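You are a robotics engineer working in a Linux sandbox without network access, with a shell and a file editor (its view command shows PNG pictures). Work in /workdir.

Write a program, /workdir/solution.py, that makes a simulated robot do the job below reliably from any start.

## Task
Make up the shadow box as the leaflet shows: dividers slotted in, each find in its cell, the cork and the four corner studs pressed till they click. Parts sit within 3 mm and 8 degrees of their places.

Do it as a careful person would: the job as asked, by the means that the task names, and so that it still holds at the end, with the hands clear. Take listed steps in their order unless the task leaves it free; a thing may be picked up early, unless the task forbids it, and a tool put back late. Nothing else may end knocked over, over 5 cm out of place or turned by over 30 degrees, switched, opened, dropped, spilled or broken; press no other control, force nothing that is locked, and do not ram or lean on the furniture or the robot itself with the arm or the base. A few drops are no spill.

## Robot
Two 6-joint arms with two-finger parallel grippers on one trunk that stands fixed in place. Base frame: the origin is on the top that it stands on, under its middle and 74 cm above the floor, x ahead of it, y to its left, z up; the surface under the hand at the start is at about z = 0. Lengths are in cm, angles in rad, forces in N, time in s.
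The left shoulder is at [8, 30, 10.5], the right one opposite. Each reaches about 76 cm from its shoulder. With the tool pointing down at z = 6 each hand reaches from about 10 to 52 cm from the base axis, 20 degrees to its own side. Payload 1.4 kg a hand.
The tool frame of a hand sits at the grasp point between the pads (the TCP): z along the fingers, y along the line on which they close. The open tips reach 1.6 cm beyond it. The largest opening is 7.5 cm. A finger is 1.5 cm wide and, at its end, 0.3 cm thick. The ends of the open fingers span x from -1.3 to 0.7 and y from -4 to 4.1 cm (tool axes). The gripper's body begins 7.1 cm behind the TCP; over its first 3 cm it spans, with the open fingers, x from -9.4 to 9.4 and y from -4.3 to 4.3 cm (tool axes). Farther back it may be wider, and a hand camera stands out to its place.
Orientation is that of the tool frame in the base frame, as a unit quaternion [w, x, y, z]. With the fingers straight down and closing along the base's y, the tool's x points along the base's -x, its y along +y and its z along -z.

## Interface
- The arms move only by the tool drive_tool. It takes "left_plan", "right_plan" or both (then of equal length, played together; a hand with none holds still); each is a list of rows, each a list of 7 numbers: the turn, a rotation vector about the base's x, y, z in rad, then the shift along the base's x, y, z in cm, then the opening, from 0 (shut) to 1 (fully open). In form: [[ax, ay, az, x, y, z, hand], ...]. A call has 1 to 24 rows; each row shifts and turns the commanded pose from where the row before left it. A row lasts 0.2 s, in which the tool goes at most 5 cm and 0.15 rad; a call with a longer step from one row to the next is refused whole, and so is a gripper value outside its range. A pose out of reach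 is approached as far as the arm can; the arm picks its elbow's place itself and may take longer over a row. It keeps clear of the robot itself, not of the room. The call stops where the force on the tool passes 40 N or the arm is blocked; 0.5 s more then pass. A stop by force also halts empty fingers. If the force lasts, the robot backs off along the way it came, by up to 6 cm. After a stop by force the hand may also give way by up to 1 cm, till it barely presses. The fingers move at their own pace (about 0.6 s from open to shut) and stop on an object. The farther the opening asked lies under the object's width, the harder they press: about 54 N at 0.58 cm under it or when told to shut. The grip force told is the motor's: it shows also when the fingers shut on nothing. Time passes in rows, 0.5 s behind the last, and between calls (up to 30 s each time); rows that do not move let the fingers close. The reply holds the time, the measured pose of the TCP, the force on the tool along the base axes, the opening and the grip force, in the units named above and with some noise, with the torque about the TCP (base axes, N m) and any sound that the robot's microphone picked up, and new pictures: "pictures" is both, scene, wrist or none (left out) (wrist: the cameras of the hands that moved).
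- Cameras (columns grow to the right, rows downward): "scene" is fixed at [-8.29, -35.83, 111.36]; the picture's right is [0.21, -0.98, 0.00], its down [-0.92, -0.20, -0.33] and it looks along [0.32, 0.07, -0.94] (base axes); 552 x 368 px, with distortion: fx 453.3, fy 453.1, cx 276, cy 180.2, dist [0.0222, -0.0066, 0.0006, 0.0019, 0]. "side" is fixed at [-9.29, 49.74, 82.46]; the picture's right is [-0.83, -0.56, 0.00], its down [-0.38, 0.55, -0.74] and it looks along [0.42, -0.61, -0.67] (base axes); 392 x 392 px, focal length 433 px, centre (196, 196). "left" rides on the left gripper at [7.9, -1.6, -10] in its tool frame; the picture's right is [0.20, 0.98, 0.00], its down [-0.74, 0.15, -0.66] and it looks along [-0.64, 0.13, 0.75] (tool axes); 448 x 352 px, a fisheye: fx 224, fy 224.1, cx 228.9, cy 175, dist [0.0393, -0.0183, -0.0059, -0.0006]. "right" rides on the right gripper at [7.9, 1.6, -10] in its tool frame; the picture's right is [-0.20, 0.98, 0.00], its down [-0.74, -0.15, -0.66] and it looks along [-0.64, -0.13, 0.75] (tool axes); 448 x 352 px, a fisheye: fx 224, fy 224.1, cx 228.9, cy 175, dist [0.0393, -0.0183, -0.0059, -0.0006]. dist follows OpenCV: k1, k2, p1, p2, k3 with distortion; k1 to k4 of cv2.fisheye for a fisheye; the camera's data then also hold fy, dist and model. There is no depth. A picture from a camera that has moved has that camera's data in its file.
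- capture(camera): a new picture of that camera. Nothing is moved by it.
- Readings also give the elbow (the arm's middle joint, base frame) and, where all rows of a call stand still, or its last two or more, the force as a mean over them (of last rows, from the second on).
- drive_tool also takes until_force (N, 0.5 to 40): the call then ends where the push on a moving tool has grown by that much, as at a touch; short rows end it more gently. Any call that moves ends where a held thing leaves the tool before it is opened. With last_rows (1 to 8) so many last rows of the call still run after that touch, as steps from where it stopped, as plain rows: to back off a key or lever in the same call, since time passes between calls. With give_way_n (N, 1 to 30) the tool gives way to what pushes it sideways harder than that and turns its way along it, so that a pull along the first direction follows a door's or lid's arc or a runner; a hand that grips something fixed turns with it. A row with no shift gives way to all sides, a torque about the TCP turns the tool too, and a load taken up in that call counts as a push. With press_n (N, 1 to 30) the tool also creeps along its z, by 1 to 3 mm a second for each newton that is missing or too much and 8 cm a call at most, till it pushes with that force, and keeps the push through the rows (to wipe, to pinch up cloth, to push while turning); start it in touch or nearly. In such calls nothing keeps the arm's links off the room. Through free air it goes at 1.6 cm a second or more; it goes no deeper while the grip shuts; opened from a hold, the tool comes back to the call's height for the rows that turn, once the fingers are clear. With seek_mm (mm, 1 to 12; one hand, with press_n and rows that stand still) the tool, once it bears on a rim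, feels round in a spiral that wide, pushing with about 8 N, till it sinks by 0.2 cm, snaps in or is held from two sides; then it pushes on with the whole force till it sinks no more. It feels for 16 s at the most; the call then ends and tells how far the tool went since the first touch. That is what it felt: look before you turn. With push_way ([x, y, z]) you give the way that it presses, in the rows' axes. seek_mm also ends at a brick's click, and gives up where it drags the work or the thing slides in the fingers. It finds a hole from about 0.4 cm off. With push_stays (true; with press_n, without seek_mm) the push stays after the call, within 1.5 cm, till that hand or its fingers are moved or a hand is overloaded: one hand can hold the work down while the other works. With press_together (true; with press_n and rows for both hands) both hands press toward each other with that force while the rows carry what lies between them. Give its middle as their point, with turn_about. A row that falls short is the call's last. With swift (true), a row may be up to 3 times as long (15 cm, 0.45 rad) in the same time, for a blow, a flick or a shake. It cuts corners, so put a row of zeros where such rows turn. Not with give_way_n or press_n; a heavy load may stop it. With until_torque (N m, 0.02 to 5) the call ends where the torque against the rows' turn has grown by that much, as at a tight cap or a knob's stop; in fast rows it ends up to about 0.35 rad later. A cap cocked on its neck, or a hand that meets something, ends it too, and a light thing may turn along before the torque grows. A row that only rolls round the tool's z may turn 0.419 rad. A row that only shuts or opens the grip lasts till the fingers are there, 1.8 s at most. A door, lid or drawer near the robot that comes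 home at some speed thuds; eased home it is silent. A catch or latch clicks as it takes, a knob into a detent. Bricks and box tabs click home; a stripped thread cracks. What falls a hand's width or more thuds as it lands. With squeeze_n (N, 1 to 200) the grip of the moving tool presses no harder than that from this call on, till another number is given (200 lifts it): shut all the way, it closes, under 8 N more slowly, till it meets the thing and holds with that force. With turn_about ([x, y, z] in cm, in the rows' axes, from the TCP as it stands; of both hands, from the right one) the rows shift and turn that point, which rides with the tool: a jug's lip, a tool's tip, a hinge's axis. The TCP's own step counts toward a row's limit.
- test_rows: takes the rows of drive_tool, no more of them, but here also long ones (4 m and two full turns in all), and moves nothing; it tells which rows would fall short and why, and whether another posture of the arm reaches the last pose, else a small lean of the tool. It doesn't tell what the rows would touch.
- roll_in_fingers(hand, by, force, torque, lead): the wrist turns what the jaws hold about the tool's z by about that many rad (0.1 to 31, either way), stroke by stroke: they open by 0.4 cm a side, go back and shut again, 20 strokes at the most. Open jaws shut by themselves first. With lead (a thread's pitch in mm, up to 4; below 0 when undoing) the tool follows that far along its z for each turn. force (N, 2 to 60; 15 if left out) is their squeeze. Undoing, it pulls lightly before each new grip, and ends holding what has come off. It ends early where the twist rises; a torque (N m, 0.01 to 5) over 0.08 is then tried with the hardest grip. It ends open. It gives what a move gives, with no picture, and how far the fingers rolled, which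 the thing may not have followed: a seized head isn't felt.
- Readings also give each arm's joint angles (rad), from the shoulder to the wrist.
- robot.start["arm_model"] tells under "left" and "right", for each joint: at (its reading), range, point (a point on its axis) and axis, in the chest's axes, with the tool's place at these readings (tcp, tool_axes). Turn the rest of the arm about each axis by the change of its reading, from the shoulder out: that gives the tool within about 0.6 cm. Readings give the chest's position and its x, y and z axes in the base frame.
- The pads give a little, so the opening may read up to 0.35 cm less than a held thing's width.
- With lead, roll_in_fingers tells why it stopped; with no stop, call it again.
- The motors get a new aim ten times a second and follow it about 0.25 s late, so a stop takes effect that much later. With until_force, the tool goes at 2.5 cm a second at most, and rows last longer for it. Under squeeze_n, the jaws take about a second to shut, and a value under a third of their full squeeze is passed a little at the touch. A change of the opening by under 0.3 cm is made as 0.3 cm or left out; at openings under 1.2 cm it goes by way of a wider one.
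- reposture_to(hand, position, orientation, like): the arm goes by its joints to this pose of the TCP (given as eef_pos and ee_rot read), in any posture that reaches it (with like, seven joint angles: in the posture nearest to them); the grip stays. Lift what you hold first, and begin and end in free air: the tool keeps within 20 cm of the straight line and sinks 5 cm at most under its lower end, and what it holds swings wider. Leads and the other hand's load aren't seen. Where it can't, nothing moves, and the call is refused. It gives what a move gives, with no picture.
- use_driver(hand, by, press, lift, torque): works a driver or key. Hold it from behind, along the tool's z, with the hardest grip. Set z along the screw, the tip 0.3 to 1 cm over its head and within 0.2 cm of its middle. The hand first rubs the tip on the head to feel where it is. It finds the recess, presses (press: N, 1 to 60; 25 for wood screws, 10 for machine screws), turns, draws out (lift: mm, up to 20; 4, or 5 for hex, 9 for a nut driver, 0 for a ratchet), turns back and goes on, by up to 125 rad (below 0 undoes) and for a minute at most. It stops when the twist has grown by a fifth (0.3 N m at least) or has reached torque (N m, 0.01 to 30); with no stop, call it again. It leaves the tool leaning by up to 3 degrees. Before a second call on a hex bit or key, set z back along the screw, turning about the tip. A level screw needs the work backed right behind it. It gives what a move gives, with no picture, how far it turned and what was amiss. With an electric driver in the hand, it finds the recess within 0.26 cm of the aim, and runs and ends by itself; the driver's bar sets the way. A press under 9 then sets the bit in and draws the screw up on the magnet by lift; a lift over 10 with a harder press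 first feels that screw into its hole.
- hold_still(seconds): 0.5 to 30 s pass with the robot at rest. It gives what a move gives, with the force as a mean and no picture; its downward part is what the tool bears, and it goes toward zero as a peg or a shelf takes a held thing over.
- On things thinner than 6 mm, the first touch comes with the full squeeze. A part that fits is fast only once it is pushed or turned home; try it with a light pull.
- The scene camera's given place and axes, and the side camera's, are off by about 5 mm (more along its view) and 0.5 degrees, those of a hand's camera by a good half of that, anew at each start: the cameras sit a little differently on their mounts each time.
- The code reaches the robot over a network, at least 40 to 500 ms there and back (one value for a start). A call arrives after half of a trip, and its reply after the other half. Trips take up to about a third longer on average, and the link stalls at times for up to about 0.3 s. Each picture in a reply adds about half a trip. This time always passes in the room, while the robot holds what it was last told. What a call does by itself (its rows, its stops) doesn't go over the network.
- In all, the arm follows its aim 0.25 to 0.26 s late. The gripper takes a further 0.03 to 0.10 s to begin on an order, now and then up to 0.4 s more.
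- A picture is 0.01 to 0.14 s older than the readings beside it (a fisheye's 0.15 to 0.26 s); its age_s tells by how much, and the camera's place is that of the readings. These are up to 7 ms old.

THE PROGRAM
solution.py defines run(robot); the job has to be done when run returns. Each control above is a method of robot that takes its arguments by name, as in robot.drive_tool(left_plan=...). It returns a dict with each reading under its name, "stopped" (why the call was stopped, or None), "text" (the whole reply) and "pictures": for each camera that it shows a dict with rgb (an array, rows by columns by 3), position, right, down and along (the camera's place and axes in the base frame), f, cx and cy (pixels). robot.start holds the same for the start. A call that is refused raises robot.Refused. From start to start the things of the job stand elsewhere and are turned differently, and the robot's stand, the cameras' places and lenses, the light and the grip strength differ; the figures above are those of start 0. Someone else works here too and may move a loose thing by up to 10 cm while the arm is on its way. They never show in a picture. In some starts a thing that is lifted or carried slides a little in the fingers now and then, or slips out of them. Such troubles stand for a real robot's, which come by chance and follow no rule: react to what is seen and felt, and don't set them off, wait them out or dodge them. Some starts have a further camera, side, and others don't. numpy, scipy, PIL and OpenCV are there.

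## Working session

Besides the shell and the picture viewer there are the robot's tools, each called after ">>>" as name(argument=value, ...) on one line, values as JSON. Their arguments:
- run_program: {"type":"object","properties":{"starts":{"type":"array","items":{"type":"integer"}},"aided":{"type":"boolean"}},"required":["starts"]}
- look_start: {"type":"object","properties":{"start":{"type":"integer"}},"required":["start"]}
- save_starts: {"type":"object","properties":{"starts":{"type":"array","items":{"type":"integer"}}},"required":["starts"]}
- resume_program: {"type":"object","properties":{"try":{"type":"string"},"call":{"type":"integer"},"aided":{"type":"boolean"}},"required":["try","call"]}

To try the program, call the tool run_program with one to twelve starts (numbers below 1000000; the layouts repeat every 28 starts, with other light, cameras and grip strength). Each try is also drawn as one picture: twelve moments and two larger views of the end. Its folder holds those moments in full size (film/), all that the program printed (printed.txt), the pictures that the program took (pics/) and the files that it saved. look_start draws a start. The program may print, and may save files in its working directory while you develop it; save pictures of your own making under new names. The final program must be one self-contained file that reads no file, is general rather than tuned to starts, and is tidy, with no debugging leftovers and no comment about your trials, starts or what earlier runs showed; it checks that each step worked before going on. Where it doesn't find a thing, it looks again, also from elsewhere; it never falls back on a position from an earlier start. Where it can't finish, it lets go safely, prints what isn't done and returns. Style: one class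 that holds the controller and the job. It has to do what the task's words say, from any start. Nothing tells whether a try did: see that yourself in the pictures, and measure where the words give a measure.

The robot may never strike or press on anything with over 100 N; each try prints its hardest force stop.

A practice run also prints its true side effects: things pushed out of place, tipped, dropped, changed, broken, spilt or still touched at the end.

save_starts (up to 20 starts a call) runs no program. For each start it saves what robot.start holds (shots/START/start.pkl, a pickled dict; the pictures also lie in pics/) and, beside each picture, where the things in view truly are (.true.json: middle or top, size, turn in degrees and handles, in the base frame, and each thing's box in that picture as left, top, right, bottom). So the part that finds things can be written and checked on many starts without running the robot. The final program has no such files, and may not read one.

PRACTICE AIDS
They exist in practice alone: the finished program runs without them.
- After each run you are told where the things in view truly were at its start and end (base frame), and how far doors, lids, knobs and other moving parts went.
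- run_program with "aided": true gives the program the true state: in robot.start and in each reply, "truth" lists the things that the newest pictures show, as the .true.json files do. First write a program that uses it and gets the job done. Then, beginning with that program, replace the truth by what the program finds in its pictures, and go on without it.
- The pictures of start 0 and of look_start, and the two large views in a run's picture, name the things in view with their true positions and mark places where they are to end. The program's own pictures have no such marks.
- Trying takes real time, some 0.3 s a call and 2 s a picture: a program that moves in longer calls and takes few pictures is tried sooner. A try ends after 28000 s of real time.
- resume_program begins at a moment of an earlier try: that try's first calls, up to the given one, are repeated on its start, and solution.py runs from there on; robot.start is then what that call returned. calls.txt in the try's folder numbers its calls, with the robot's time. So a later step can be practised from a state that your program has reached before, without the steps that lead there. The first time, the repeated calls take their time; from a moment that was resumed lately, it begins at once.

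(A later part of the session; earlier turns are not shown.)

```bash
cd /workdir; head -60 runs/035_start217/log.txt | cut -c1-230; grep -n PLAN runs/035_start217/log.txt | cut -c1-150; cat tools/replay.py
```

```text
#0 t0 /workdir/build/all_3a51d6.py
#49 t112 calibrate True 9 [26.66 20.33 4.74 -0.00]
#49 t112 STOCK missing []
#49 t112 PLAN long divider left lean 0 hold 1.5 cost 1.1 w0.4/2.4 lead 0 gap 12.2 from [21 48] to [27 20] 
#55 t156  measure long divider 0.74 [-0.01 0.03 -0.02 0.00]
#56 t158  settle True n 1 err [0.05 0.01 0.19] 
#58 t161  settle True n 1 err [0.03 0.02 -0.01] 
#59 t162  close True 0.29 52.3 [-0.04 0.00 0.04]
#60 t164  glide rise  err [-0.13 -0.04 -0.48] F [0 -1 -1] 
#60 t164  held merit 0.67 [0.01 -0.00 0.01] [-3 -4 -1]  
#60 t164 pick True
#63 t172  box share 0.81 n 464 [0.03 -0.01 0.05] [-4 -6 -1]
#63 t172  held merit 0.82 [-0.02 0.01 0.01] [2 -6 -1]  
#64 t174  settle True n 1 err [0.04 -0.04 0.02] miss [-0.05 -0.07 2.94] -6
#65 t174  box share 0.82 n 460 [-0.04 0.02 0.02] [-6 -5 5]
#65 t174  held merit 0.89 [-0.01 -0.01 0.00] [-2 -3 1]  miss [-0.13 -0.02 2.96] -11
#67 t179  settle True n 2 err [0.04 -0.02 -0.02] miss [-0.03 -0.05 2.75] -1
#68 t181  glide lower_to  err [0.03 0.05 0.02] F [-0 0 0] miss [0.05 -0.03 1.75] -1
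#69 t182  glide work_in 3 err [-0.10 -0.03 -0.36] F [0 -0 1] miss [-0.03 0.11 0.58] -5
#70 t184  glide work_in 3 err [-0.08 -0.04 -0.04] F [0 0 5] miss [-0.03 0.10 -0.25] -5
#70 t184 insert True miss [-0.03 0.10 -0.25] -5
#71 t185  glide ease  err [-0.03 0.01 0.03] F [-1 1 1] 
#73 t188  glide rise  err [-0.06 0.12 -0.37] F [-0 0 -0] 
#73 t188  box share 0.81 n 418 [-0.03 -0.05 0.05] [-7 -5 0]
#73 t188 SEATED long divider rating 0.88 share 0.88 n 143 [-0.08 0.20 -0.04] [91 11 -1]
#73 t188 PLAN short divider left lean 0 hold -2.3 cost 1.0 w0.4/2.4 lead 0 gap 14.6 from [25 48] to [27 14] 
#76 t196  measure short divider 0.76 [0.05 0.05 0.06 0.00]
#77 t198  settle True n 1 err [-0.03 -0.03 0.06] 
#79 t200  settle True n 1 err [0.02 0.06 -0.07] 
#80 t202  close True 0.29 51.4 [-0.03 0.00 0.10]
#81 t204  glide rise  err [-0.07 -0.09 -0.41] F [1 0 -1] 
#81 t204  held merit 0.70 [0.01 -0.02 -0.01] [-2 -4 -0]  
#81 t204 pick True
#83 t208  box share 0.87 n 567 [0.17 -0.04 0.00] [-7 -7 -4]
#83 t208  held merit 0.73 [0.03 0.01 -0.02] [-1 -9 5]  
#84 t210  settle True n 1 err [-0.09 -0.02 0.03] miss [0.10 0.02 2.95] -3
#85 t210  box share 0.87 n 542 [-0.01 -0.00 -0.01] [-6 -6 3]
#85 t210  held merit 0.75 [-0.04 -0.00 -0.02] [-0 -7 -3]  miss [0.13 0.11 2.98] -12
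#87 t215  settle True n 2 err [0.04 -0.02 0.01] miss [-0.03 0.01 2.78] 4
#88 t217  glide lower_to  err [-0.04 -0.01 -0.00] F [-1 -0 1] miss [0.05 0.01 1.72] -2
#89 t218  glide work_in 3 err [-0.05 0.05 -0.46] F [-2 1 0] miss [0.08 -0.06 0.44] -2
#90 t220  glide work_in 3 err [-0.05 0.01 0.34] F [2 -0 8] miss [0.06 -0.02 -0.04] -2
#90 t220 insert True miss [0.06 -0.02 -0.04] -2
#91 t221  glide ease  err [-0.08 0.00 0.06] F [-1 0 1] 
#93 t224  glide rise  err [-0.02 0.05 -0.45] F [-1 -0 -0] 
#93 t224  box share 0.87 n 513 [0.03 -0.08 0.03] [-5 -5 -2]
#93 t224 SEATED short divider rating 0.97 share 0.97 n 51 [-0.01 0.03 0.00] [4 -3 -5]
#93 t224 PLAN short divider left lean 0 hold -2.3 cost 1.4 w0.4/2.4 lead 0 gap 16.9 from [30 50] to [27 20] 
#95 t229  measure short divider 0.71 [-1.78 -0.06 0.12 -0.00]
#95 t229 pick False
#95 t229 PLAN short divider left lean 0 hold -2.3 cost 1.4 w0.4/2.4 lead 0 gap 16.7 from [30 48] to [27 20] 
#97 t231  measure short divider 0.68 [-0.13 -0.05 0.00 -0.00]
#98 t233  settle True n 1 err [-0.05 -0.10 -0.08] 
#101 t238  settle True n 2 err [-0.02 0.00 0.03] 
#102 t239  close True 0.29 51.6 [-0.01 0.00 0.01]
#103 t242  glide rise  err [-0.04 -0.10 -0.54] F [0 -0 0] 
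#103 t242  held merit 0.87 [-0.07 -0.02 -0.03] [-2 -13 3]  
#103 t242 pick True
#105 t246  box share 0.89 n 538 [0.06 0.03 -0.01] [-2 -1 -4]
#105 t246  held merit 0.89 [-0.02 -0.01 -0.03] [-1 -11 -3]  
4:#49 t112 PLAN long divider left lean 0 hold 1.5 cost 1.1 w0.4/2.4 lead 0 gap 12.2 from [21 48] to [27 20] 
26:#73 t188 PLAN short divider left lean 0 hold -2.3 cost 1.0 w0.4/2.4 lead 0 gap 14.6 from [25 48] to [27 14] 
48:#93 t224 PLAN short divider left lean 0 hold -2.3 cost 1.4 w0.4/2.4 lead 0 gap 16.9 from [30 50] to [27 20] 
51:#95 t229 PLAN short divider left lean 0 hold -2.3 cost 1.4 w0.4/2.4 lead 0 gap 16.7 from [30 48] to [27 20] 
74:#115 t261 PLAN short divider left lean 0 hold -2.3 cost 1.5 w0.4/2.4 lead 0 gap 17.3 from [34 48] to [26 26] 
99:#137 t302 PLAN bottle left lean 0  cost 1.0 w2.0/4.0 lead 0 gap 6.5 from [15 1] to [30 18] 
121:#153 t331 PLAN teal spool left lean 0  cost 1.6 w2.4/4.3 lead 0 gap 1.7 from [13 -13] to [24 11] 
145:#173 t369 PLAN red spool left lean 10  cost 1.5 w2.4/4.3 lead 0 gap 1.5 from [15 25] to [29 30] 
168:#191 t403 PLAN cork left lean 0  cost 0.7 w1.6/3.6 lead 0 gap 12.1 from [39 15] to [30 18] 
197:#212 t436 PLAN large bead left lean 30  cost 3.7 w3.0/4.3 lead 0 gap 1.3 from [6 -15] to [23 29] 
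220:#231 t474 PLAN large cog right lean 20  cost 2.1 w3.4/5.3 lead 0 gap 18.6 from [50 -12] to [30 12] 
225:#240 t492 PLAN large cog right lean 20  cost 2.1 w3.4/5.3 lead 0 gap 18.8 from [51 -12] to [30 12] 
228:#243 t499 PLAN large cog right lean 20  cost 2.2 w3.4/5.3 lead 0 gap 18.9 from [51 -12] to [30 12] 
233:#245 t501 PLAN large cog right lean 20  cost 2.2 w3.4/5.3 lead 0 gap 19.1 from [51 -11] to [30 12] 
238:#251 t512 PLAN large cog right lean 20  cost 2.4 w3.4/5.3 lead 0 gap 19.5 from [51 -12] to [30 12] 
247:#260 t527 PLAN large cog right lean 20  cost 2.8 w3.4/5.3 lead 0 gap 19.8 from [52 -12] to [30 12] 
258:#270 t545 PLAN large cog right lean 20  cost 2.3 w3.4/5.3 lead 0 gap 19.4 from [52 -11] to [30 12] 
# helpers to look at recorded runs with the job's state from the snapshots
from dev import *
import glob,re
def snaps(run): return sorted((int(re.search(r'snap_(\d+)',f).group(1)),f) for f in glob.glob(f'/workdir/runs/{run}/snap_*'))
_C={}
def calls_of(run):
    if run not in _C: _C.clear(); _C[run]=calls(f'/workdir/runs/{run}/calls.pkl')
    return _C[run]
def job_at(run,n,after=False):
    C=calls_of(run); S=snaps(run); f=([f for m,f in S if m>=n] or [S[-1][1]])[0] if after else [f for m,f in S if m<n][-1]
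    job=ShadowBoxJob(Record(start=C[0][2])); d=pickle.load(open(f,'rb')); job.__dict__.update(d)
    for p in job.parts:
        k=[k for k in KINDS if k.name==p.kind.name][0]
        if p.seat is not None: p.seat=min(k.goals,key=lambda g:norm(g[:2,3]-p.seat[:2,3]))
        p.kind=k
    if job.held and isinstance(job.held.part,int): job.held.part=job.parts[job.held.part]
    return job
def view_at(job,run,n):
    C=calls_of(run); m=n
    while 'time' not in C[m][2]: m-=1
    job.reply=C[m][2]
    while not C[n][2].get('pictures'): n-=1
    name,p=list(C[n][2]['pictures'].items())[0]; return job.view_of(name,p)
def log_of(run):
    out=[]; kind=hand=None
    for l in open(f'/workdir/runs/{run}/log.txt'):
        m=re.match(r'#(\d+) t\d+ +(.*)',l)
        if not m: continue
        p=re.match(r'PLAN (.*) (left|right) lean',m.group(2))
        if p: kind=[k for k in KINDS if k.name==p.group(1)][0]; hand=p.group(2)
        out.append((int(m.group(1)),m.group(2),kind,hand))
    return out
def fits_of(run): return calls(f'/workdir/runs/{run}/fits.pkl')
```

```bash
cd /workdir; grep -h " table " runs/03[1-5]_*/log.txt | awk '{print $NF}' | python -c "
import sys,numpy as np
L=[l.strip() for l in sys.stdin]; v=np.array([float(x) for x in L if x!='None'])
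print(len(L),sum(x=='None' for x in L),np.percentile(v,[0,1,5,25,50,75,95,99,100]).round(2))"; grep -c "table None" runs/03[1-5]_*/log.txt | grep -v ":0"; grep -E " table (-1\.[0-9]+|-0\.9[0-9]|0\.9[0-9]|1\.[0-9]+)" runs/03[1-5]_*/log.txt | cut -c1-80; sed -n '/^#32[0-9] /,$p' runs/035_start227/log.txt | cut -c1-170
```

```text
1018 13 [-0.97 -0.6  -0.44 -0.2  -0.06  0.07  0.34  0.61  1.03]
runs/031_start150/log.txt:1
runs/031_start154/log.txt:1
runs/033_start164/log.txt:1
runs/033_start182/log.txt:2
runs/034_start210/log.txt:2
runs/035_start216/log.txt:2
runs/035_start217/log.txt:2
runs/035_start220/log.txt:2
runs/031_start155/log.txt:#218 t427  table 1.03
runs/032_start161/log.txt:#259 t524  table -0.97
runs/034_start211/log.txt:#236 t510  table 0.91
#320 t647  glide work_in 3 err [-0.04 -0.03 0.36] F [2 -2 7] miss [-0.02 0.05 -0.03] -1
#320 t647 insert True miss [-0.02 0.05 -0.03] -1
#321 t648  glide ease  err [-0.04 0.07 0.07] F [-0 1 1] 
#323 t650  glide rise  err [-0.13 0.14 -0.53] F [0 -0 -1] 
#323 t650  box share 0.81 n 189 [0.03 -0.04 -0.01] [-2 -6 -3]
#323 t650 SEATED small cog rating 0.73 share 0.73 n 33 [-0.00 -0.02 0.01] [11 -11 3]
#323 t650 PLAN thimble left lean 20  cost 2.0 w1.8/3.8 lead 0 gap 16.5 from [38 -9] to [25 12] 
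#326 t655  measure thimble 0.57 [0.13 -0.15 0.00 -0.00]
#326 t655  measure mask 0.82 [0.14 0.71 0.04 0.02]
#328 t660  settle True n 2 err [0.02 0.01 -0.10] 
#329 t662  glide feel_table  err [0.01 0.01 0.60] F [-1 1 1] 
#330 t663  glide feel_table  err [0.01 0.00 1.03] F [2 -1 4] 
#330 t663  table 0.03
#334 t671  settle True n 4 err [-0.06 0.06 0.13] 
#335 t673  close False 0.0 27.4 
#337 t676  glide rise  err [0.01 0.09 -0.77] F [-4 4 -2] 
#337 t676 pick False
#337 t676 PLAN thimble right lean 10  cost 4.3 w1.8/3.8 lead 0 gap 17.7 from [38 -9] to [25 12] 
#342 t690  measure thimble 0.66 [2.02 -0.37 0.08 0.00]
#342 t690  measure mask 0.79 [0.91 -2.09 -0.10 -0.07]
#342 t690 pick False
#342 t690 PLAN thimble right lean 10  cost 2.3 w1.8/3.8 lead 0 gap 18.0 from [40 -9] to [25 12] 
#344 t693  measure thimble 0.55 [0.33 -0.28 0.01 0.00]
#344 t693  measure mask 0.87 [-0.07 -0.19 -0.17 0.00]
#345 t696  settle True n 1 err [0.11 0.10 0.21] 
#346 t698  glide feel_table  err [-0.09 -0.04 0.11] F [-0 1 3] 
#347 t699  glide feel_table  err [-0.09 -0.04 0.54] F [1 0 5] 
#347 t699  table -0.46
#349 t703  settle True n 2 err [0.02 -0.09 -0.03] 
#350 t705  close False 2.94 23.7 
#352 t708  glide rise  err [-0.10 -0.01 -0.64] F [0 -1 -1] 
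#352 t708 pick False
#352 t708 PLAN thimble right lean 10  cost 4.4 w1.8/3.8 lead 0 gap 18.1 from [40 -10] to [25 12] 
#354 t715  measure thimble 0.60 [0.62 -0.97 -0.04 -0.00]
#354 t715  measure mask 0.63 [-0.44 0.08 -0.05 -0.01]
#354 t715 pick False
#354 t715 PLAN thimble right lean 10  cost 1.9 w1.8/3.8 lead 0 gap 18.0 from [41 -10] to [25 12] 
#356 t721  measure thimble 0.78 [-1.15 0.29 0.03 0.00]
#356 t721  measure mask 0.88 [0.05 0.01 -0.22 0.01]
#357 t724  settle True n 1 err [0.03 0.07 -0.02] 
#358 t726  glide feel_table  err [0.05 0.04 0.13] F [0 0 2] 
#359 t727  glide feel_table  err [0.04 0.04 0.58] F [1 0 5] 
#359 t727  table -0.42
#362 t733  settle True n 3 err [-0.04 -0.06 0.05] 
#363 t735  close False 2.94 24.1 
#365 t738  glide rise  err [0.04 -0.02 -0.66] F [-0 -1 -1] 
#365 t738 pick False
#365 t738 PLAN thimble left lean 30  cost 3.4 w1.8/3.8 lead 0 gap 18.5 from [40 -10] to [25 12] 
#369 t749  measure thimble 0.60 [-0.69 0.61 0.02 -0.00]
#369 t749  measure mask 0.69 [0.20 0.51 -0.03 0.04]
#371 t754  settle True n 2 err [-0.18 0.01 -0.35] 
#372 t755  glide feel_table  err [0.01 -0.06 0.58] F [1 -3 1] 
#373 t756  glide feel_table  err [-0.03 -0.08 0.99] F [1 -1 4] 
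#373 t756  table -0.01
#377 t764  settle True n 4 err [0.02 0.00 0.05] 
#378 t766  close False 2.06 24.3 
#380 t769  glide rise  err [-0.16 0.15 -1.01] F [3 -2 -0] 
#380 t769 pick False
#380 t769 PLAN thimble right lean 20  cost 2.4 w1.8/3.8 lead 0 gap 17.1 from [39 -10] to [25 12] 
#384 t780  measure thimble 0.56 [0.93 -0.64 0.05 -0.00]
#384 t780  measure mask 0.79 [-0.13 -1.25 -0.15 0.14]
#385 t783  settle True n 1 err [0.20 0.12 0.03] 
#386 t784  glide feel_table  err [-0.01 0.02 0.16] F [-0 -0 2] 
#387 t786  glide feel_table  err [-0.01 0.03 0.59] F [0 1 6] 
#387 t786  table -0.41
#388 t788  settle True n 1 err [-0.03 -0.08 -0.02] 
#389 t790  close False 2.82 22.6 
#391 t793  glide rise  err [0.02 -0.07 -0.74] F [-2 -1 -1] 
#391 t793 pick False
#392 t794  glide rise  err [0.00 -0.12 -0.61] F [-2 -0 -1] 
```

```bash
cd /workdir; BARE=1 python tools/show.py 035_start227 2.0 150 4 326 329 331 340 345 348 356 368 2>&1 | tail -3
```

```text
(no output)
```

View /workdir/v/a.png

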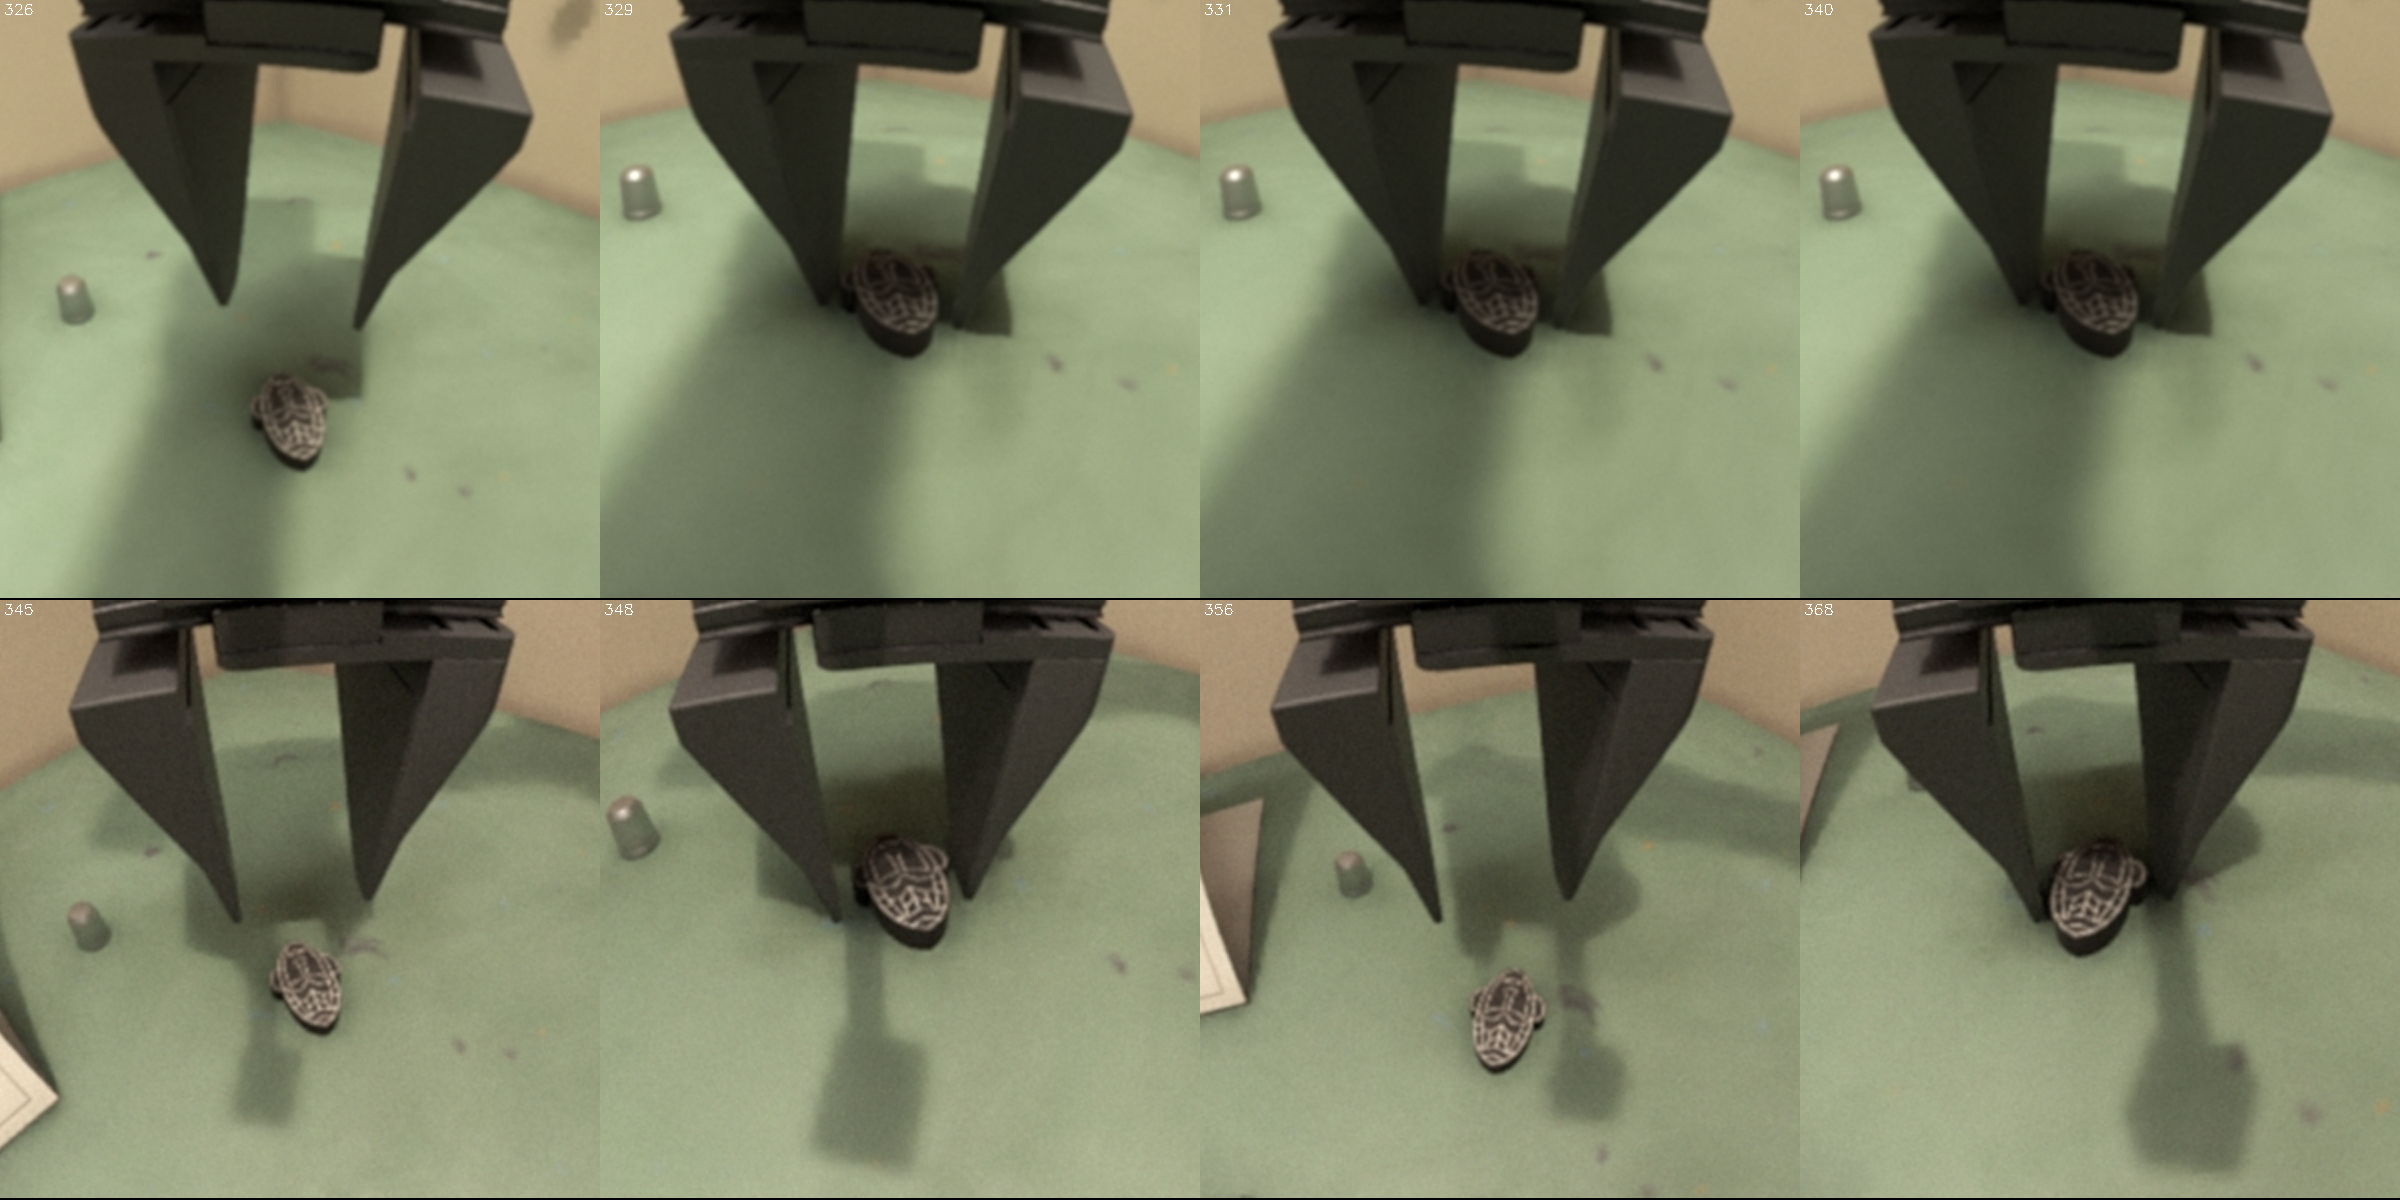

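View /workdir/runs/035_start227/film.png

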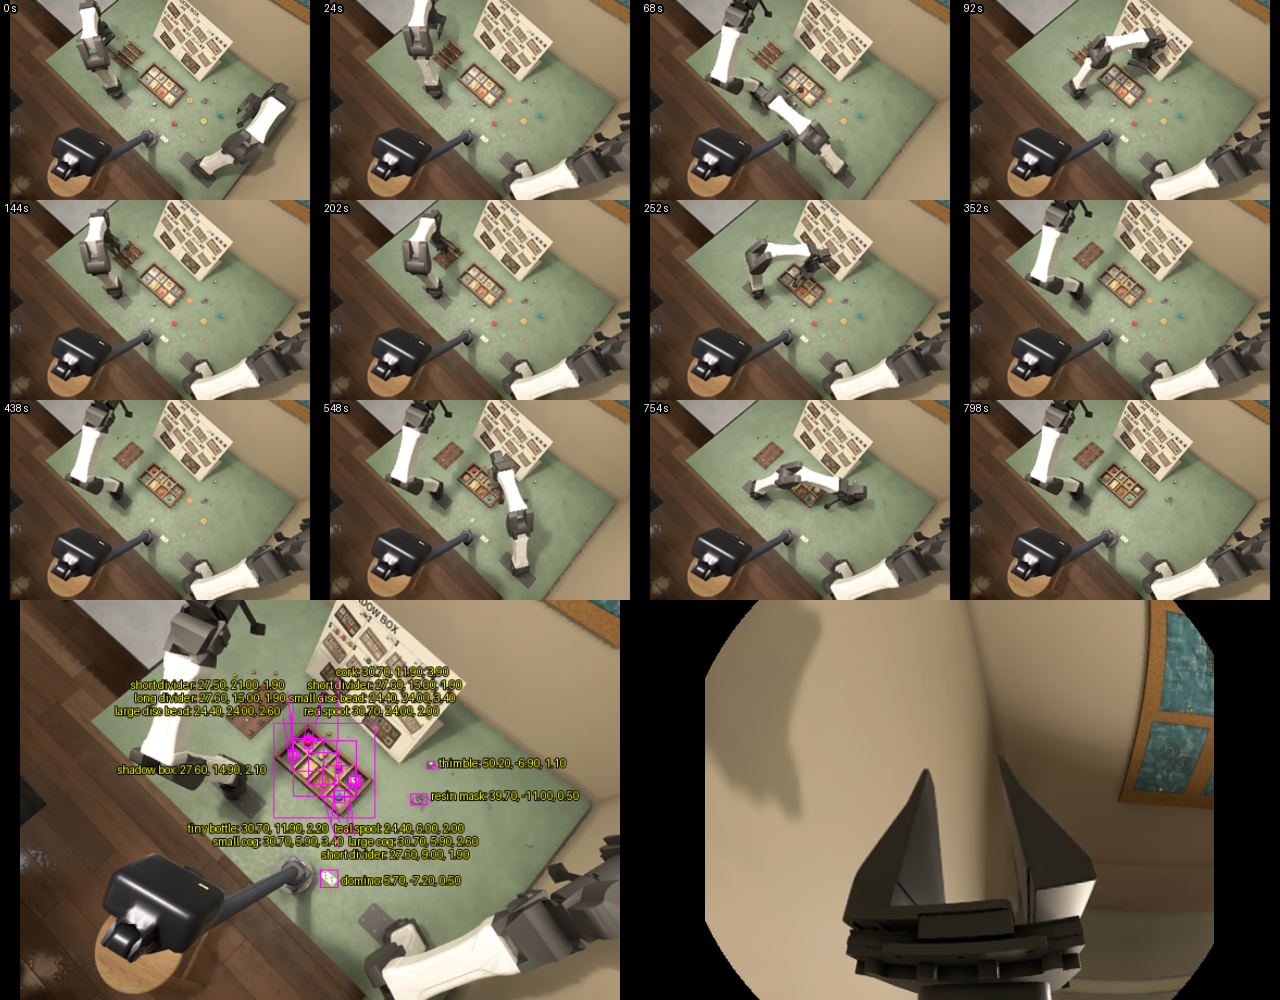

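```bash
cd /workdir; cat src/f_search.py | sed -n 95,194p; cat src/r_work.py
```

```text
    scale = (0.12, 0.04) + 0.07 * abs(kind.colours.mean(0))
    pale, strong = kind.colours / scale
    seen, way = tones[..., :LIGHT] / scale - pale, strong - pale
    miss = seen - np.clip(seen @ way / (way @ way), 0, 1)[..., None] * way
    return np.exp(-0.5 * (miss ** 2).sum(-1))


def tones_at(view, points):
    """The colours of those points, given in the camera's axes, that the picture shows."""
    pixels = project(view.lens, points)[None]
    return sample(view.tones, pixels)[0, sample(view.clear, pixels)[0] > 200]


def looks_like(kind, view, T):
    """From 0 to 1: whether the top of a part at pose T in the camera's axes shows, and in the kind's colour."""
    tones = tones_at(view, apply(T, kind.face))
    if not len(tones):
        return 0.0
    return min(1.0, 1.6 * colour_likeness(kind, np.median(tones, 0)) ** 0.5) * min(1.0, 2.5 * len(tones) / len(kind.face))


def stands_on_table(kind, view, T, others):
    """From 0 to 1: whether the table shows round a part at pose T in the camera's axes."""
    points = apply(T, np.c_[kind.around, np.zeros(len(kind.around))])
    for solid, where in [(kind.solid, T), *others]:
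        back = inverse(where)
        points = points[~hides(solid, back[:3, 3], apply(back, points), 0.2)]
    tones, top = (tones_at(view, some) if len(some) else some for some in (points, apply(T, kind.face)))
    if not (len(tones) and len(top)):
        return 0.8
    lighter = np.clip((np.median(top[:, LIGHT]) - np.median(tones[:, LIGHT]) + 0.3) / 0.4, 0.3, 1) if kind.bright else 1
    return lighter * min(1.0, 0.3 + 1.2 * np.mean(tones[:, GREEN] > 0.085) * np.mean(abs(tones[:, WARMTH]) < 0.35))


def find_candidates(kind, views, grid, allowed, count):
    """Poses on the table or the rack where something of the kind's colour and outline seems to stand."""
    z = PLATE * kind.racked
    picture = top_view(views, lambda tones: colour_likeness(kind, tones), z + kind.height * 0.7, grid, 0.45)
    layers = [(picture, kind.face[:, :2], 1.0), (picture, kind.around, -0.8)]
    if not kind.racked:
        layers.append((top_view(views, table_likeness, 0, grid, 0.45), kind.around * (1 + 0.6 / kind.radius), 0.2))
    found = best_matches(layers, np.arange(0, np.pi, 0.45 / kind.radius if kind.radius > 2 else np.pi), allowed, grid, count)
    return [raised(where, z) for where in found]


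def table_edge(views):
    """The convex outline of the table as far as it was seen, as rows of (normal, distance)."""
    seen = (top_view(views, table_likeness, 0, steepest=0.4) > 0.3).astype(np.uint8)
    seen = cv2.morphologyEx(seen, cv2.MORPH_OPEN, np.ones((5, 5), np.uint8))
    feet = [SHOULDER[hand][:2] + (x, y) for hand in HANDS for x in (-24, 10) for y in (-8, 8)]
    corners = cv2.convexHull(np.vstack([GRID[seen > 0], feet]).astype(np.float32))[:, 0]
    sides = np.roll(corners, -1, 0) - corners
    normals = sides[:, ::-1] * (1, -1) / norm(sides, axis=1, keepdims=True)
    return np.c_[normals, (normals * corners).sum(1)]


def clear_pixels(lens, camera, spheres, gripper=None):
    """Where a picture isn't taken up by the robot. The gripper is its pose in the camera's axes and its opening."""
    rays = pixel_rays(lens)
    centres = apply(inverse(camera), spheres[:, :3])
    distances = norm(centres, axis=1)
    limits = np.sqrt(np.maximum(distances ** 2 - spheres[:, 3] ** 2, 1))
    coarse = (rays[::2, ::2] @ centres.T.astype(np.float32) < limits).all(2).astype(np.uint8) * 255
    clear = cv2.resize(coarse, rays.shape[1::-1], interpolation=cv2.INTER_NEAREST)
    if gripper:
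        where, opening = gripper
        clear[rays[..., 2] < 0.51] = 0
        pieces = [finger[i:i + 2].reshape(-1, 3) for finger in finger_points(opening, FINGER_SECTIONS)
                  for i in range(len(finger) - 1)]
        pieces += [[(x, y + dy, z) for x in (0.8, -9) for dy in (0, 2) for z in (-6, -11)] for y in range(-5, 5, 2)]
        for piece in pieces:
            cv2.fillConvexPoly(clear, cv2.convexHull(project(lens, apply(where, piece)).round().astype(np.int32)), 0)
    return cv2.erode(clear, np.ones((5, 5), np.uint8), borderValue=0)


def estimate(mean, covariance, clues, start):
    """The state and its covariance that best explain the clues, each a (residual function, information)."""
    state, prior = start, np.linalg.inv(covariance)
    for _ in range(3):
        normal, pull = prior.copy(), prior @ (mean - state)
        for residual, information in clues:
            miss, J = linearised(residual, state)
            weighted = J.T @ information / (1 + miss @ information @ miss / (16 * len(miss)))
            normal += weighted @ J
            pull -= weighted @ miss
        state = state + np.linalg.solve(normal, pull)
    return state, np.linalg.inv(normal)


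def surprise(clue, state):
    """How badly a state explains a clue: the squared miss in its standard deviations."""
    residual, information = clue
    return residual(state) @ information @ residual(state)


def linearised(function, state):
    value = function(state)
    return value, np.array([function(state + step) - value for step in np.eye(len(state)) * 5e-4]).T / 5e-4



    # ---- the job

    def check_seat(self, part, view, box):
        """Whether a picture, in which the box has this pose, shows a part in its seat."""
        kind, expected = part.kind, inverse(view.camera) @ box @ part.seat
        spread = [0.2, 0.2, 0.05, 0.03, 0.03, 0.1 if kind.period else 1e-4]
        starts = [expected @ flat_pose(0, 0, kind.period * share) for share in ((0, -0.3, 0.3) if 0 < kind.period < 1 else (0,))]
        found = max((fit(view, kind.solid, expected, spread, (4, 3, 2, 1.5), start, self.others_in(view, part)) for start in starts),
                    key=lambda each: each.share)
        upper = pose((0, 0, 0.6 * kind.height))
        miss = offset(expected @ upper, found.pose @ upper)
        rating = found.share * (0.5 + 0.5 * looks_like(kind, view, found.pose))
        on_rim = kind.shallow and abs(miss[3]) > 0.028
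        return rating > 0.55 and norm(miss[:2]) < 0.27 and abs(miss[5]) < 0.11 and not on_rim

    def inspect(self, parts, hand):
        """Check by sight that parts sit in their seats, from several places if need be.

        A part that shows elsewhere counts as loose again.
        """
        def outlooks():
            yield self.look(hand)
            for side in (hand, OTHER[hand]):
                self.park(OTHER[side])
                yield from filter(None, (self.look_from(side, q, FULL_OPENING) for q in self.box_views(side, 4)))

        views = []
        for view in outlooks():
            views.append(view)
            box = self.sight_box(view)
            for part in parts:
                part.confirmed = box is not None and self.check_seat(part, view, box)
            parts = [part for part in parts if not part.confirmed]
            if not parts:
                break
        for part in parts:
            seat, part.seat = part.seat, None
            if self.search([part], views, self.box() @ seat) < FOUND + 0.1:
                part.pose = None if part.kind.racked else self.find_astray(part, self.box() @ seat, views)
                part.seat = seat if part.pose is None else None

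    def find_astray(self, part, seat, views):
        """The pose of a part that two views show askew on its seat or beside it; else None."""
        found = [self.measure(part, view, seat, 2.5, np.pi) for view in self.sights_of(part.kind, seat, views)[:4]]
        places = [each.place for each in sorted(found, key=lambda each: -each.rating) if each.rating > FOUND]
        if sum(norm(place[:2, 3] - places[0][:2, 3]) < 0.4 for place in places) < 2:
            return None
        miss = min((abs(offset(seat @ spin, places[0])) for spin in part.kind.spins), key=lambda each: each[5])
        return levelled(places[0], seat[2, 3]) if norm(miss[:2]) > 0.35 or miss[5] > 0.12 else None

    def regrip(self, part, higher):
        """Take a seated part in the fingers, this much higher than usual, in a stance not used for that yet. Tells whether it is held."""
        self.stances.clear()
        expected = self.place_of(part)
        plan = self.plans_between(part, expected, [expected])
        view = plan and self.hover(plan.hand, plan.pick, plan.pick.opening)
        box = self.sight_box(view) if view else None
        if box is None or norm(offset(expected, box @ part.seat)[:2]) > 1.5:
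            return False
        self.shun(plan.hand, plan.pick, 10)
        where = raised(box @ part.seat, higher)
        if self.settle(plan.hand, where @ plan.grip, 0.12, upright=1) and self.close_on(plan, where):
            self.held.opening = plan.pick.opening
            return True
        self.drive(plan.hand, grip=plan.pick.opening)
        self.rise(plan.hand)
        return False

    def mend(self, part):
        """Press a part on again that hasn't clicked. Lift a divider or the domino out, once, that isn't seen to sit right."""
        kind = part.kind
        for _ in range(5 * (part.seat is not None)):
            if (kind.racked or kind.shallow) and not (part.confirmed or part.lifted) and self.regrip(part, 0.4 if kind.racked else 0.1):
                part.seat, part.lifted = None, True
                self.rise(self.held.hand, step=0.9)
                if kind.racked:
                    self.square_up()
                return
            if not part.home and self.regrip(part, 0.25):
                self.press(self.tool(self.held.hand))
                self.let_go(self.held.opening)
                part.home = bool(self.clicked)

    def install(self, kind):
        """Put all parts of a kind in their seats. Tells whether they are."""
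        for _ in range(4 + 3 * len(kind.goals)):
            parts = [part for part in self.parts if part.kind is kind and part.seat is None]
            if not parts:
                return True
            plan = self.approach([part for part in parts if part.pose is not None])
            if plan is None:
                if not any(self.shove(part) for part in parts):
                    for part in parts:
                        part.pose = None
                    self.shunned.clear()
                    self.look_everywhere()
            elif self.pick_up(plan):
                if plan.seat is None:
                    self.set_down(plan.target)
                elif self.deliver(plan.seat):
                    self.inspect([plan.part], plan.hand)
                    self.mend(plan.part)
            if self.held and self.holding() and not self.set_down() and self.holding():
                return False
            if self.held:
                self.lose()
        return all(part.seat is not None for part in self.parts if part.kind is kind)

    def make_up(self):
        """Take the leaflet's steps in their order, as far as they work, and look the result over."""
        self.survey()
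        for _ in range(2):
            if not all(self.install(kind) for kind in KINDS):
                return
            uppermost = {part.seat[:2].tobytes(): part for part in self.parts}
            self.inspect(list(uppermost.values()), min(HANDS, key=lambda hand: self.reading(hand)[2, 3]))
            if all(part.seat is not None for part in self.parts):
                return

    def wind_up(self):
        """Lower what is still held till it rests, let go of it, and take the hands away."""
        if self.held:
            hand = self.held.hand
            for _ in range(40):
                before = self.tool(hand)
                if not self.glide(hand, raised(before, -0.8), step=0.4, still=1) or self.tool(hand)[2, 3] > before[2, 3] - 0.2:
                    break
            self.let_go(self.held.width + 1.5)
        for hand in sorted(HANDS, key=lambda side: self.reading(side)[2, 3]) if self.table is not None else ():
            self.rise(hand)
            self.park(hand)

    def report(self):
        missing = [part.kind.name for part in self.parts if part.seat is None]
        unseen = [part.kind.name for part in self.parts if part.seat is not None and not part.confirmed]
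        loose = [part.kind.name for part in self.parts if part.seat is not None and not part.home]
        for names, fault in ((missing, "Not done, not in the box:"), (unseen, "Put in, but not seen to sit right:"),
                             (loose, "Put on, but not heard to click:")):
            if names:
                print(fault, ", ".join(names))
        if not (missing or unseen or loose):
            print("The shadow box is made up.")


def run(robot):
    job = ShadowBoxJob(robot)
    for stage in (job.make_up, job.wind_up):
        try:
            stage()
        except (robot.Refused, ArithmeticError, LookupError, TypeError, ValueError) as error:
            print("Had to stop:", repr(error))
    job.report()
```

```bash
cd /workdir; cat /tmp/w/t20.py | head -30; cat tools/devjob.py | head -80; ls runs/035_start227 | tr '\n' ' '; grep -n "STOCK\|LOOK_AGAIN\|calibrate" runs/035_start227/log.txt
```

```text
import sys; sys.path.insert(0,'/workdir/tools')
from replay import *
np.set_printoptions(precision=2,suppress=True,linewidth=150)
run='033_start165'; job=job_at(run,428); C=calls_of(run); job.reply=C[427][2] if 'time' in C[427][2] else C[426][2]
part=[p for p in job.parts if p.kind.name=='mask'][0]; print(part.pose[:3,3],yaw_of(part.pose)/DEG)
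job.stances={}
for g in GRIPS['mask']:
    for h in ('right',):
        T=part.pose@g.pose
        low=job.angles_for(h,raised(T,-0.3))
        if low is None: continue
        m=joint_margin(low)
        if m<-0.1: continue
        print('w',g.width,'lean %.0f'%(np.arcsin(g.pose[0,2])/DEG),'yaw %.0f'%(yaw_of(T)/DEG),'margin %.2f'%m,'gap %.2f'%guard_gap(low,g.width+1.3),low, job.clearances(h,low,PARKED,loaded=False))
# logging subclass for practice runs
from dev import *
def f(a,n=2): return '['+' '.join(f'%.{n}f'%x for x in np.ravel(a))+']'
class Dev(ShadowBoxJob):
    target=None
    def log(s,*a):
        with open('log.txt','a') as o: print(f"#{s.robot.n} t{s.reply['time']:.0f}",*a,file=o)
    def snap(s,name):
        d={k:v for k,v in s.__dict__.items() if k not in('robot','views','reply','lastbox','stances')}
        d['parts']=[Record(**{**vars(p),'kind':Record(name=p.kind.name)}) for p in s.parts]
        if s.held: d['held']=Record(**{**vars(s.held),'part':[i for i,p in enumerate(s.parts) if p is s.held.part][0]})
        pickle.dump(d,open(f'snap_{s.robot.n}_{name}.pkl','wb'))
    def drive(s,hand,*a,**k):
        ok=super().drive(hand,*a,**k)
        extra=[l for l in s.reply['text'].split('\n') if not l.startswith(('left_','right_','chest','time','left joints','right joints','stops so far'))]
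        if not ok or extra: s.log('drive',ok,s.reply['stopped'],extra)
        return ok
    def ms(s,hand):
        if not(s.held and s.target is not None and s.seen is not None): return ''
        T=s.tool(hand); P=T@s.held.pose; G=s.seen@s.target; d=flat_pose(0,0,-yaw_of(T))[:3,:3]@(P[:3,3]-G[:3,3])
        return 'miss '+f(d)+' %.0f'%(offset(G,P)[5]*1e3)
    def settle(s,hand,T,tol,*a,**k):
        n=s.robot.n; ok=super().settle(hand,T,tol,*a,**k); h=s.tool(hand)
        s.log(' settle',ok,'n',s.robot.n-n,'err',f(h[:3,3]-T[:3,3]),s.ms(hand)); return ok
    def glide(s,hand,T,push=0,**k):
        ok=super().glide(hand,T,push,**k); s.log(' glide',sys._getframe(1).f_code.co_name,push or '','err',f(s.tool(hand)[:3,3]-T[:3,3]),'F',f(s.reply[hand+'_force'],0),s.ms(hand)); return ok
    def calibrate(s,close):
        ok=super().calibrate(close); s.log('calibrate',ok,len(close),f(s.state[BOX_STATE])); return ok
    def take_stock(s,views):
        super().take_stock(views); s.log('STOCK missing',[p.kind.name for p in s.parts if s.place_of(p) is None]); s.snap('stock')
    def plan_for(s,parts):
        p=super().plan_for(parts); s.snap('plan')
        s.log('PLAN',*( (p.part.kind.name,p.hand,'lean %.0f'%(np.arcsin(norm(p.grip[:2,2]))/DEG),'hold %.1f'%apply(inverse(p.pick.spin)@p.grip,(0,0,1.2))[0] if p.part.kind.racked else '','cost %.1f'%p.cost,'w%.1f/%.1f lead %.0f gap %.1f'%(p.width,p.pick.opening,norm(p.pick.lift[:2]),min(guard_gap(q,p.pick.opening) for q in p.pick.ends)),'from',f(p.part.pose[:2,3],0),'to',f(p.target[:2,3],0),'relay' if p.seat is None else '') if p else [None])); return p
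    def measure(s,part,view,where,*a,**k):
        r=super().measure(part,view,where,*a,**k)
        if sys._getframe(1).f_code.co_name in('sight','pick_up'): s.log(' measure',part.kind.name,'%.2f'%r.rating,f(offset(where,r.place)[[0,1,2,5]]))
        return r
    def feel_table(s,hand,T):
        h=super().feel_table(hand,T); s.log(' table',h and round(h,2)); return h
    def close_on(s,plan,where):
        ok=super().close_on(plan,where); s.log(' close',ok,s.reply[plan.hand+'_opening'],s.reply[plan.hand+'_finger_force'],f(offset(inverse(plan.grip),s.held.pose)[:3]) if ok else ''); s.snap('close'); return ok
    def match_held(s,*a):
        r=super().match_held(*a); s.merits.append(r.merit); return r
    def fit_held(s,view):
        s.merits=[]; b=s.held.pose; ok=super().fit_held(view); s.log(' held merit',' '.join('%.2f'%m for m in s.merits),f(s.held.pose[:3,3]-b[:3,3]),f(offset(b,s.held.pose)[3:]*1e3,0),'SLID' if s.held.doubt else '',s.ms(view.hand))
        s.pic(view,'held',[(s.held.part.kind.solid,inverse(s.mount(view.hand))@s.held.pose,())]); return ok
    def bear_on(s,e):
        super().bear_on(e); s.log(' BLOCKED excess %.2f'%e,s.ms(s.held.hand))
    def fit_box(s,view,others=(),**k):
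        r=super().fit_box(view,others,**k)
        if sys._getframe(1).f_code.co_name=='fitted':
            o=offset(s.box(),s.camera(view.hand,view.q)@r.pose); s.log(' box share %.2f n %d'%(r.share,r.count),f(o[:3]),f(o[3:]*1e3,0)); s.lastbox=(s.filled_box(),r.pose,others)
        return r
    def sight_box(s,view):
        s.seen=super().sight_box(view); return s.seen
    def pic(s,view,name,items):
        with open('fits.pkl','ab') as o: pickle.dump((s.robot.n,name,view.hand,view.gripper,items+[getattr(s,'lastbox',None)]),o)
    def check_seat(s,part,view,box):
        kind, expected = part.kind, inverse(view.camera) @ box @ part.seat
        c=fit(view, kind.solid, expected, [0.2, 0.2, 0.05, 0.03, 0.03, 0.1 if kind.period else 1e-4], (4, 3, 2, 1.5), others=s.others_in(view, part)); m=offset(expected,c.pose)
        ok=super().check_seat(part,view,box)
        s.log('SEATED' if ok else 'UNSEEN',part.kind.name,'rating %.2f share %.2f n %d'%(c.share*(.5+.5*looks_like(kind,view,c.pose)),c.share,c.count),f(m[:3]),f(m[3:]*1e3,0))
        s.pic(view,'seated',[(part.kind.solid,c.pose,())])
        return ok
    def inspect(s,parts,hand):
        if len(parts)>1: s.log('FINAL'); s.snap('final')
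        super().inspect(parts,hand)
        for p in parts:
            if not p.confirmed: s.log('MISPLACED',p.kind.name,p.pose is not None and f(p.pose[:3,3]))
    def wiggle(s,r):
        super().wiggle(r); s.log(' WIGGLE',sys._getframe(1).f_code.co_name,s.ms(s.held.hand))
    def insert(s):
        s.target=s.held.seat; ok=super().insert(); s.log('insert',ok,s.ms(s.held.hand)); s.target=None; return ok
    def pick_up(s,plan):
        ok=super().pick_up(plan); s.log('pick',ok); return ok
for _n in 'lose look_again look_everywhere set_down square_up find_box_again deliver fasten anchor regrip shove'.split():
    def _w(s,*a,_n=_n,**k):
        if _n not in('deliver','fasten'): s.log(_n.upper())
        r=getattr(ShadowBoxJob,_n)(s,*a,**k)
        if _n!='deliver' or not r: s.log(' ',_n,'->',r,s.clicked if _n=='fasten' else '')
calls.pkl calls.txt film film.png fits.pkl log.txt pics printed.txt snap_103_close.pkl snap_120_plan.pkl snap_128_close.pkl snap_143_plan.pkl snap_151_close.pkl snap_162_plan.pkl snap_175_close.pkl snap_188_plan.pkl snap_196_close.pkl snap_207_plan.pkl snap_216_close.pkl snap_234_plan.pkl snap_243_close.pkl snap_255_plan.pkl snap_263_close.pkl snap_276_plan.pkl snap_289_close.pkl snap_302_plan.pkl snap_311_close.pkl snap_323_plan.pkl snap_335_close.pkl snap_337_plan.pkl snap_342_plan.pkl snap_350_close.pkl snap_352_plan.pkl snap_354_plan.pkl snap_363_close.pkl snap_365_plan.pkl snap_378_close.pkl snap_380_plan.pkl snap_389_close.pkl snap_48_plan.pkl snap_48_stock.pkl snap_58_close.pkl snap_73_plan.pkl snap_81_close.pkl snap_96_plan.pkl solution.py 2:#48 t102 calibrate True 9 [27.96 15.45 4.73 -0.01]
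3:#48 t102 STOCK missing []
```

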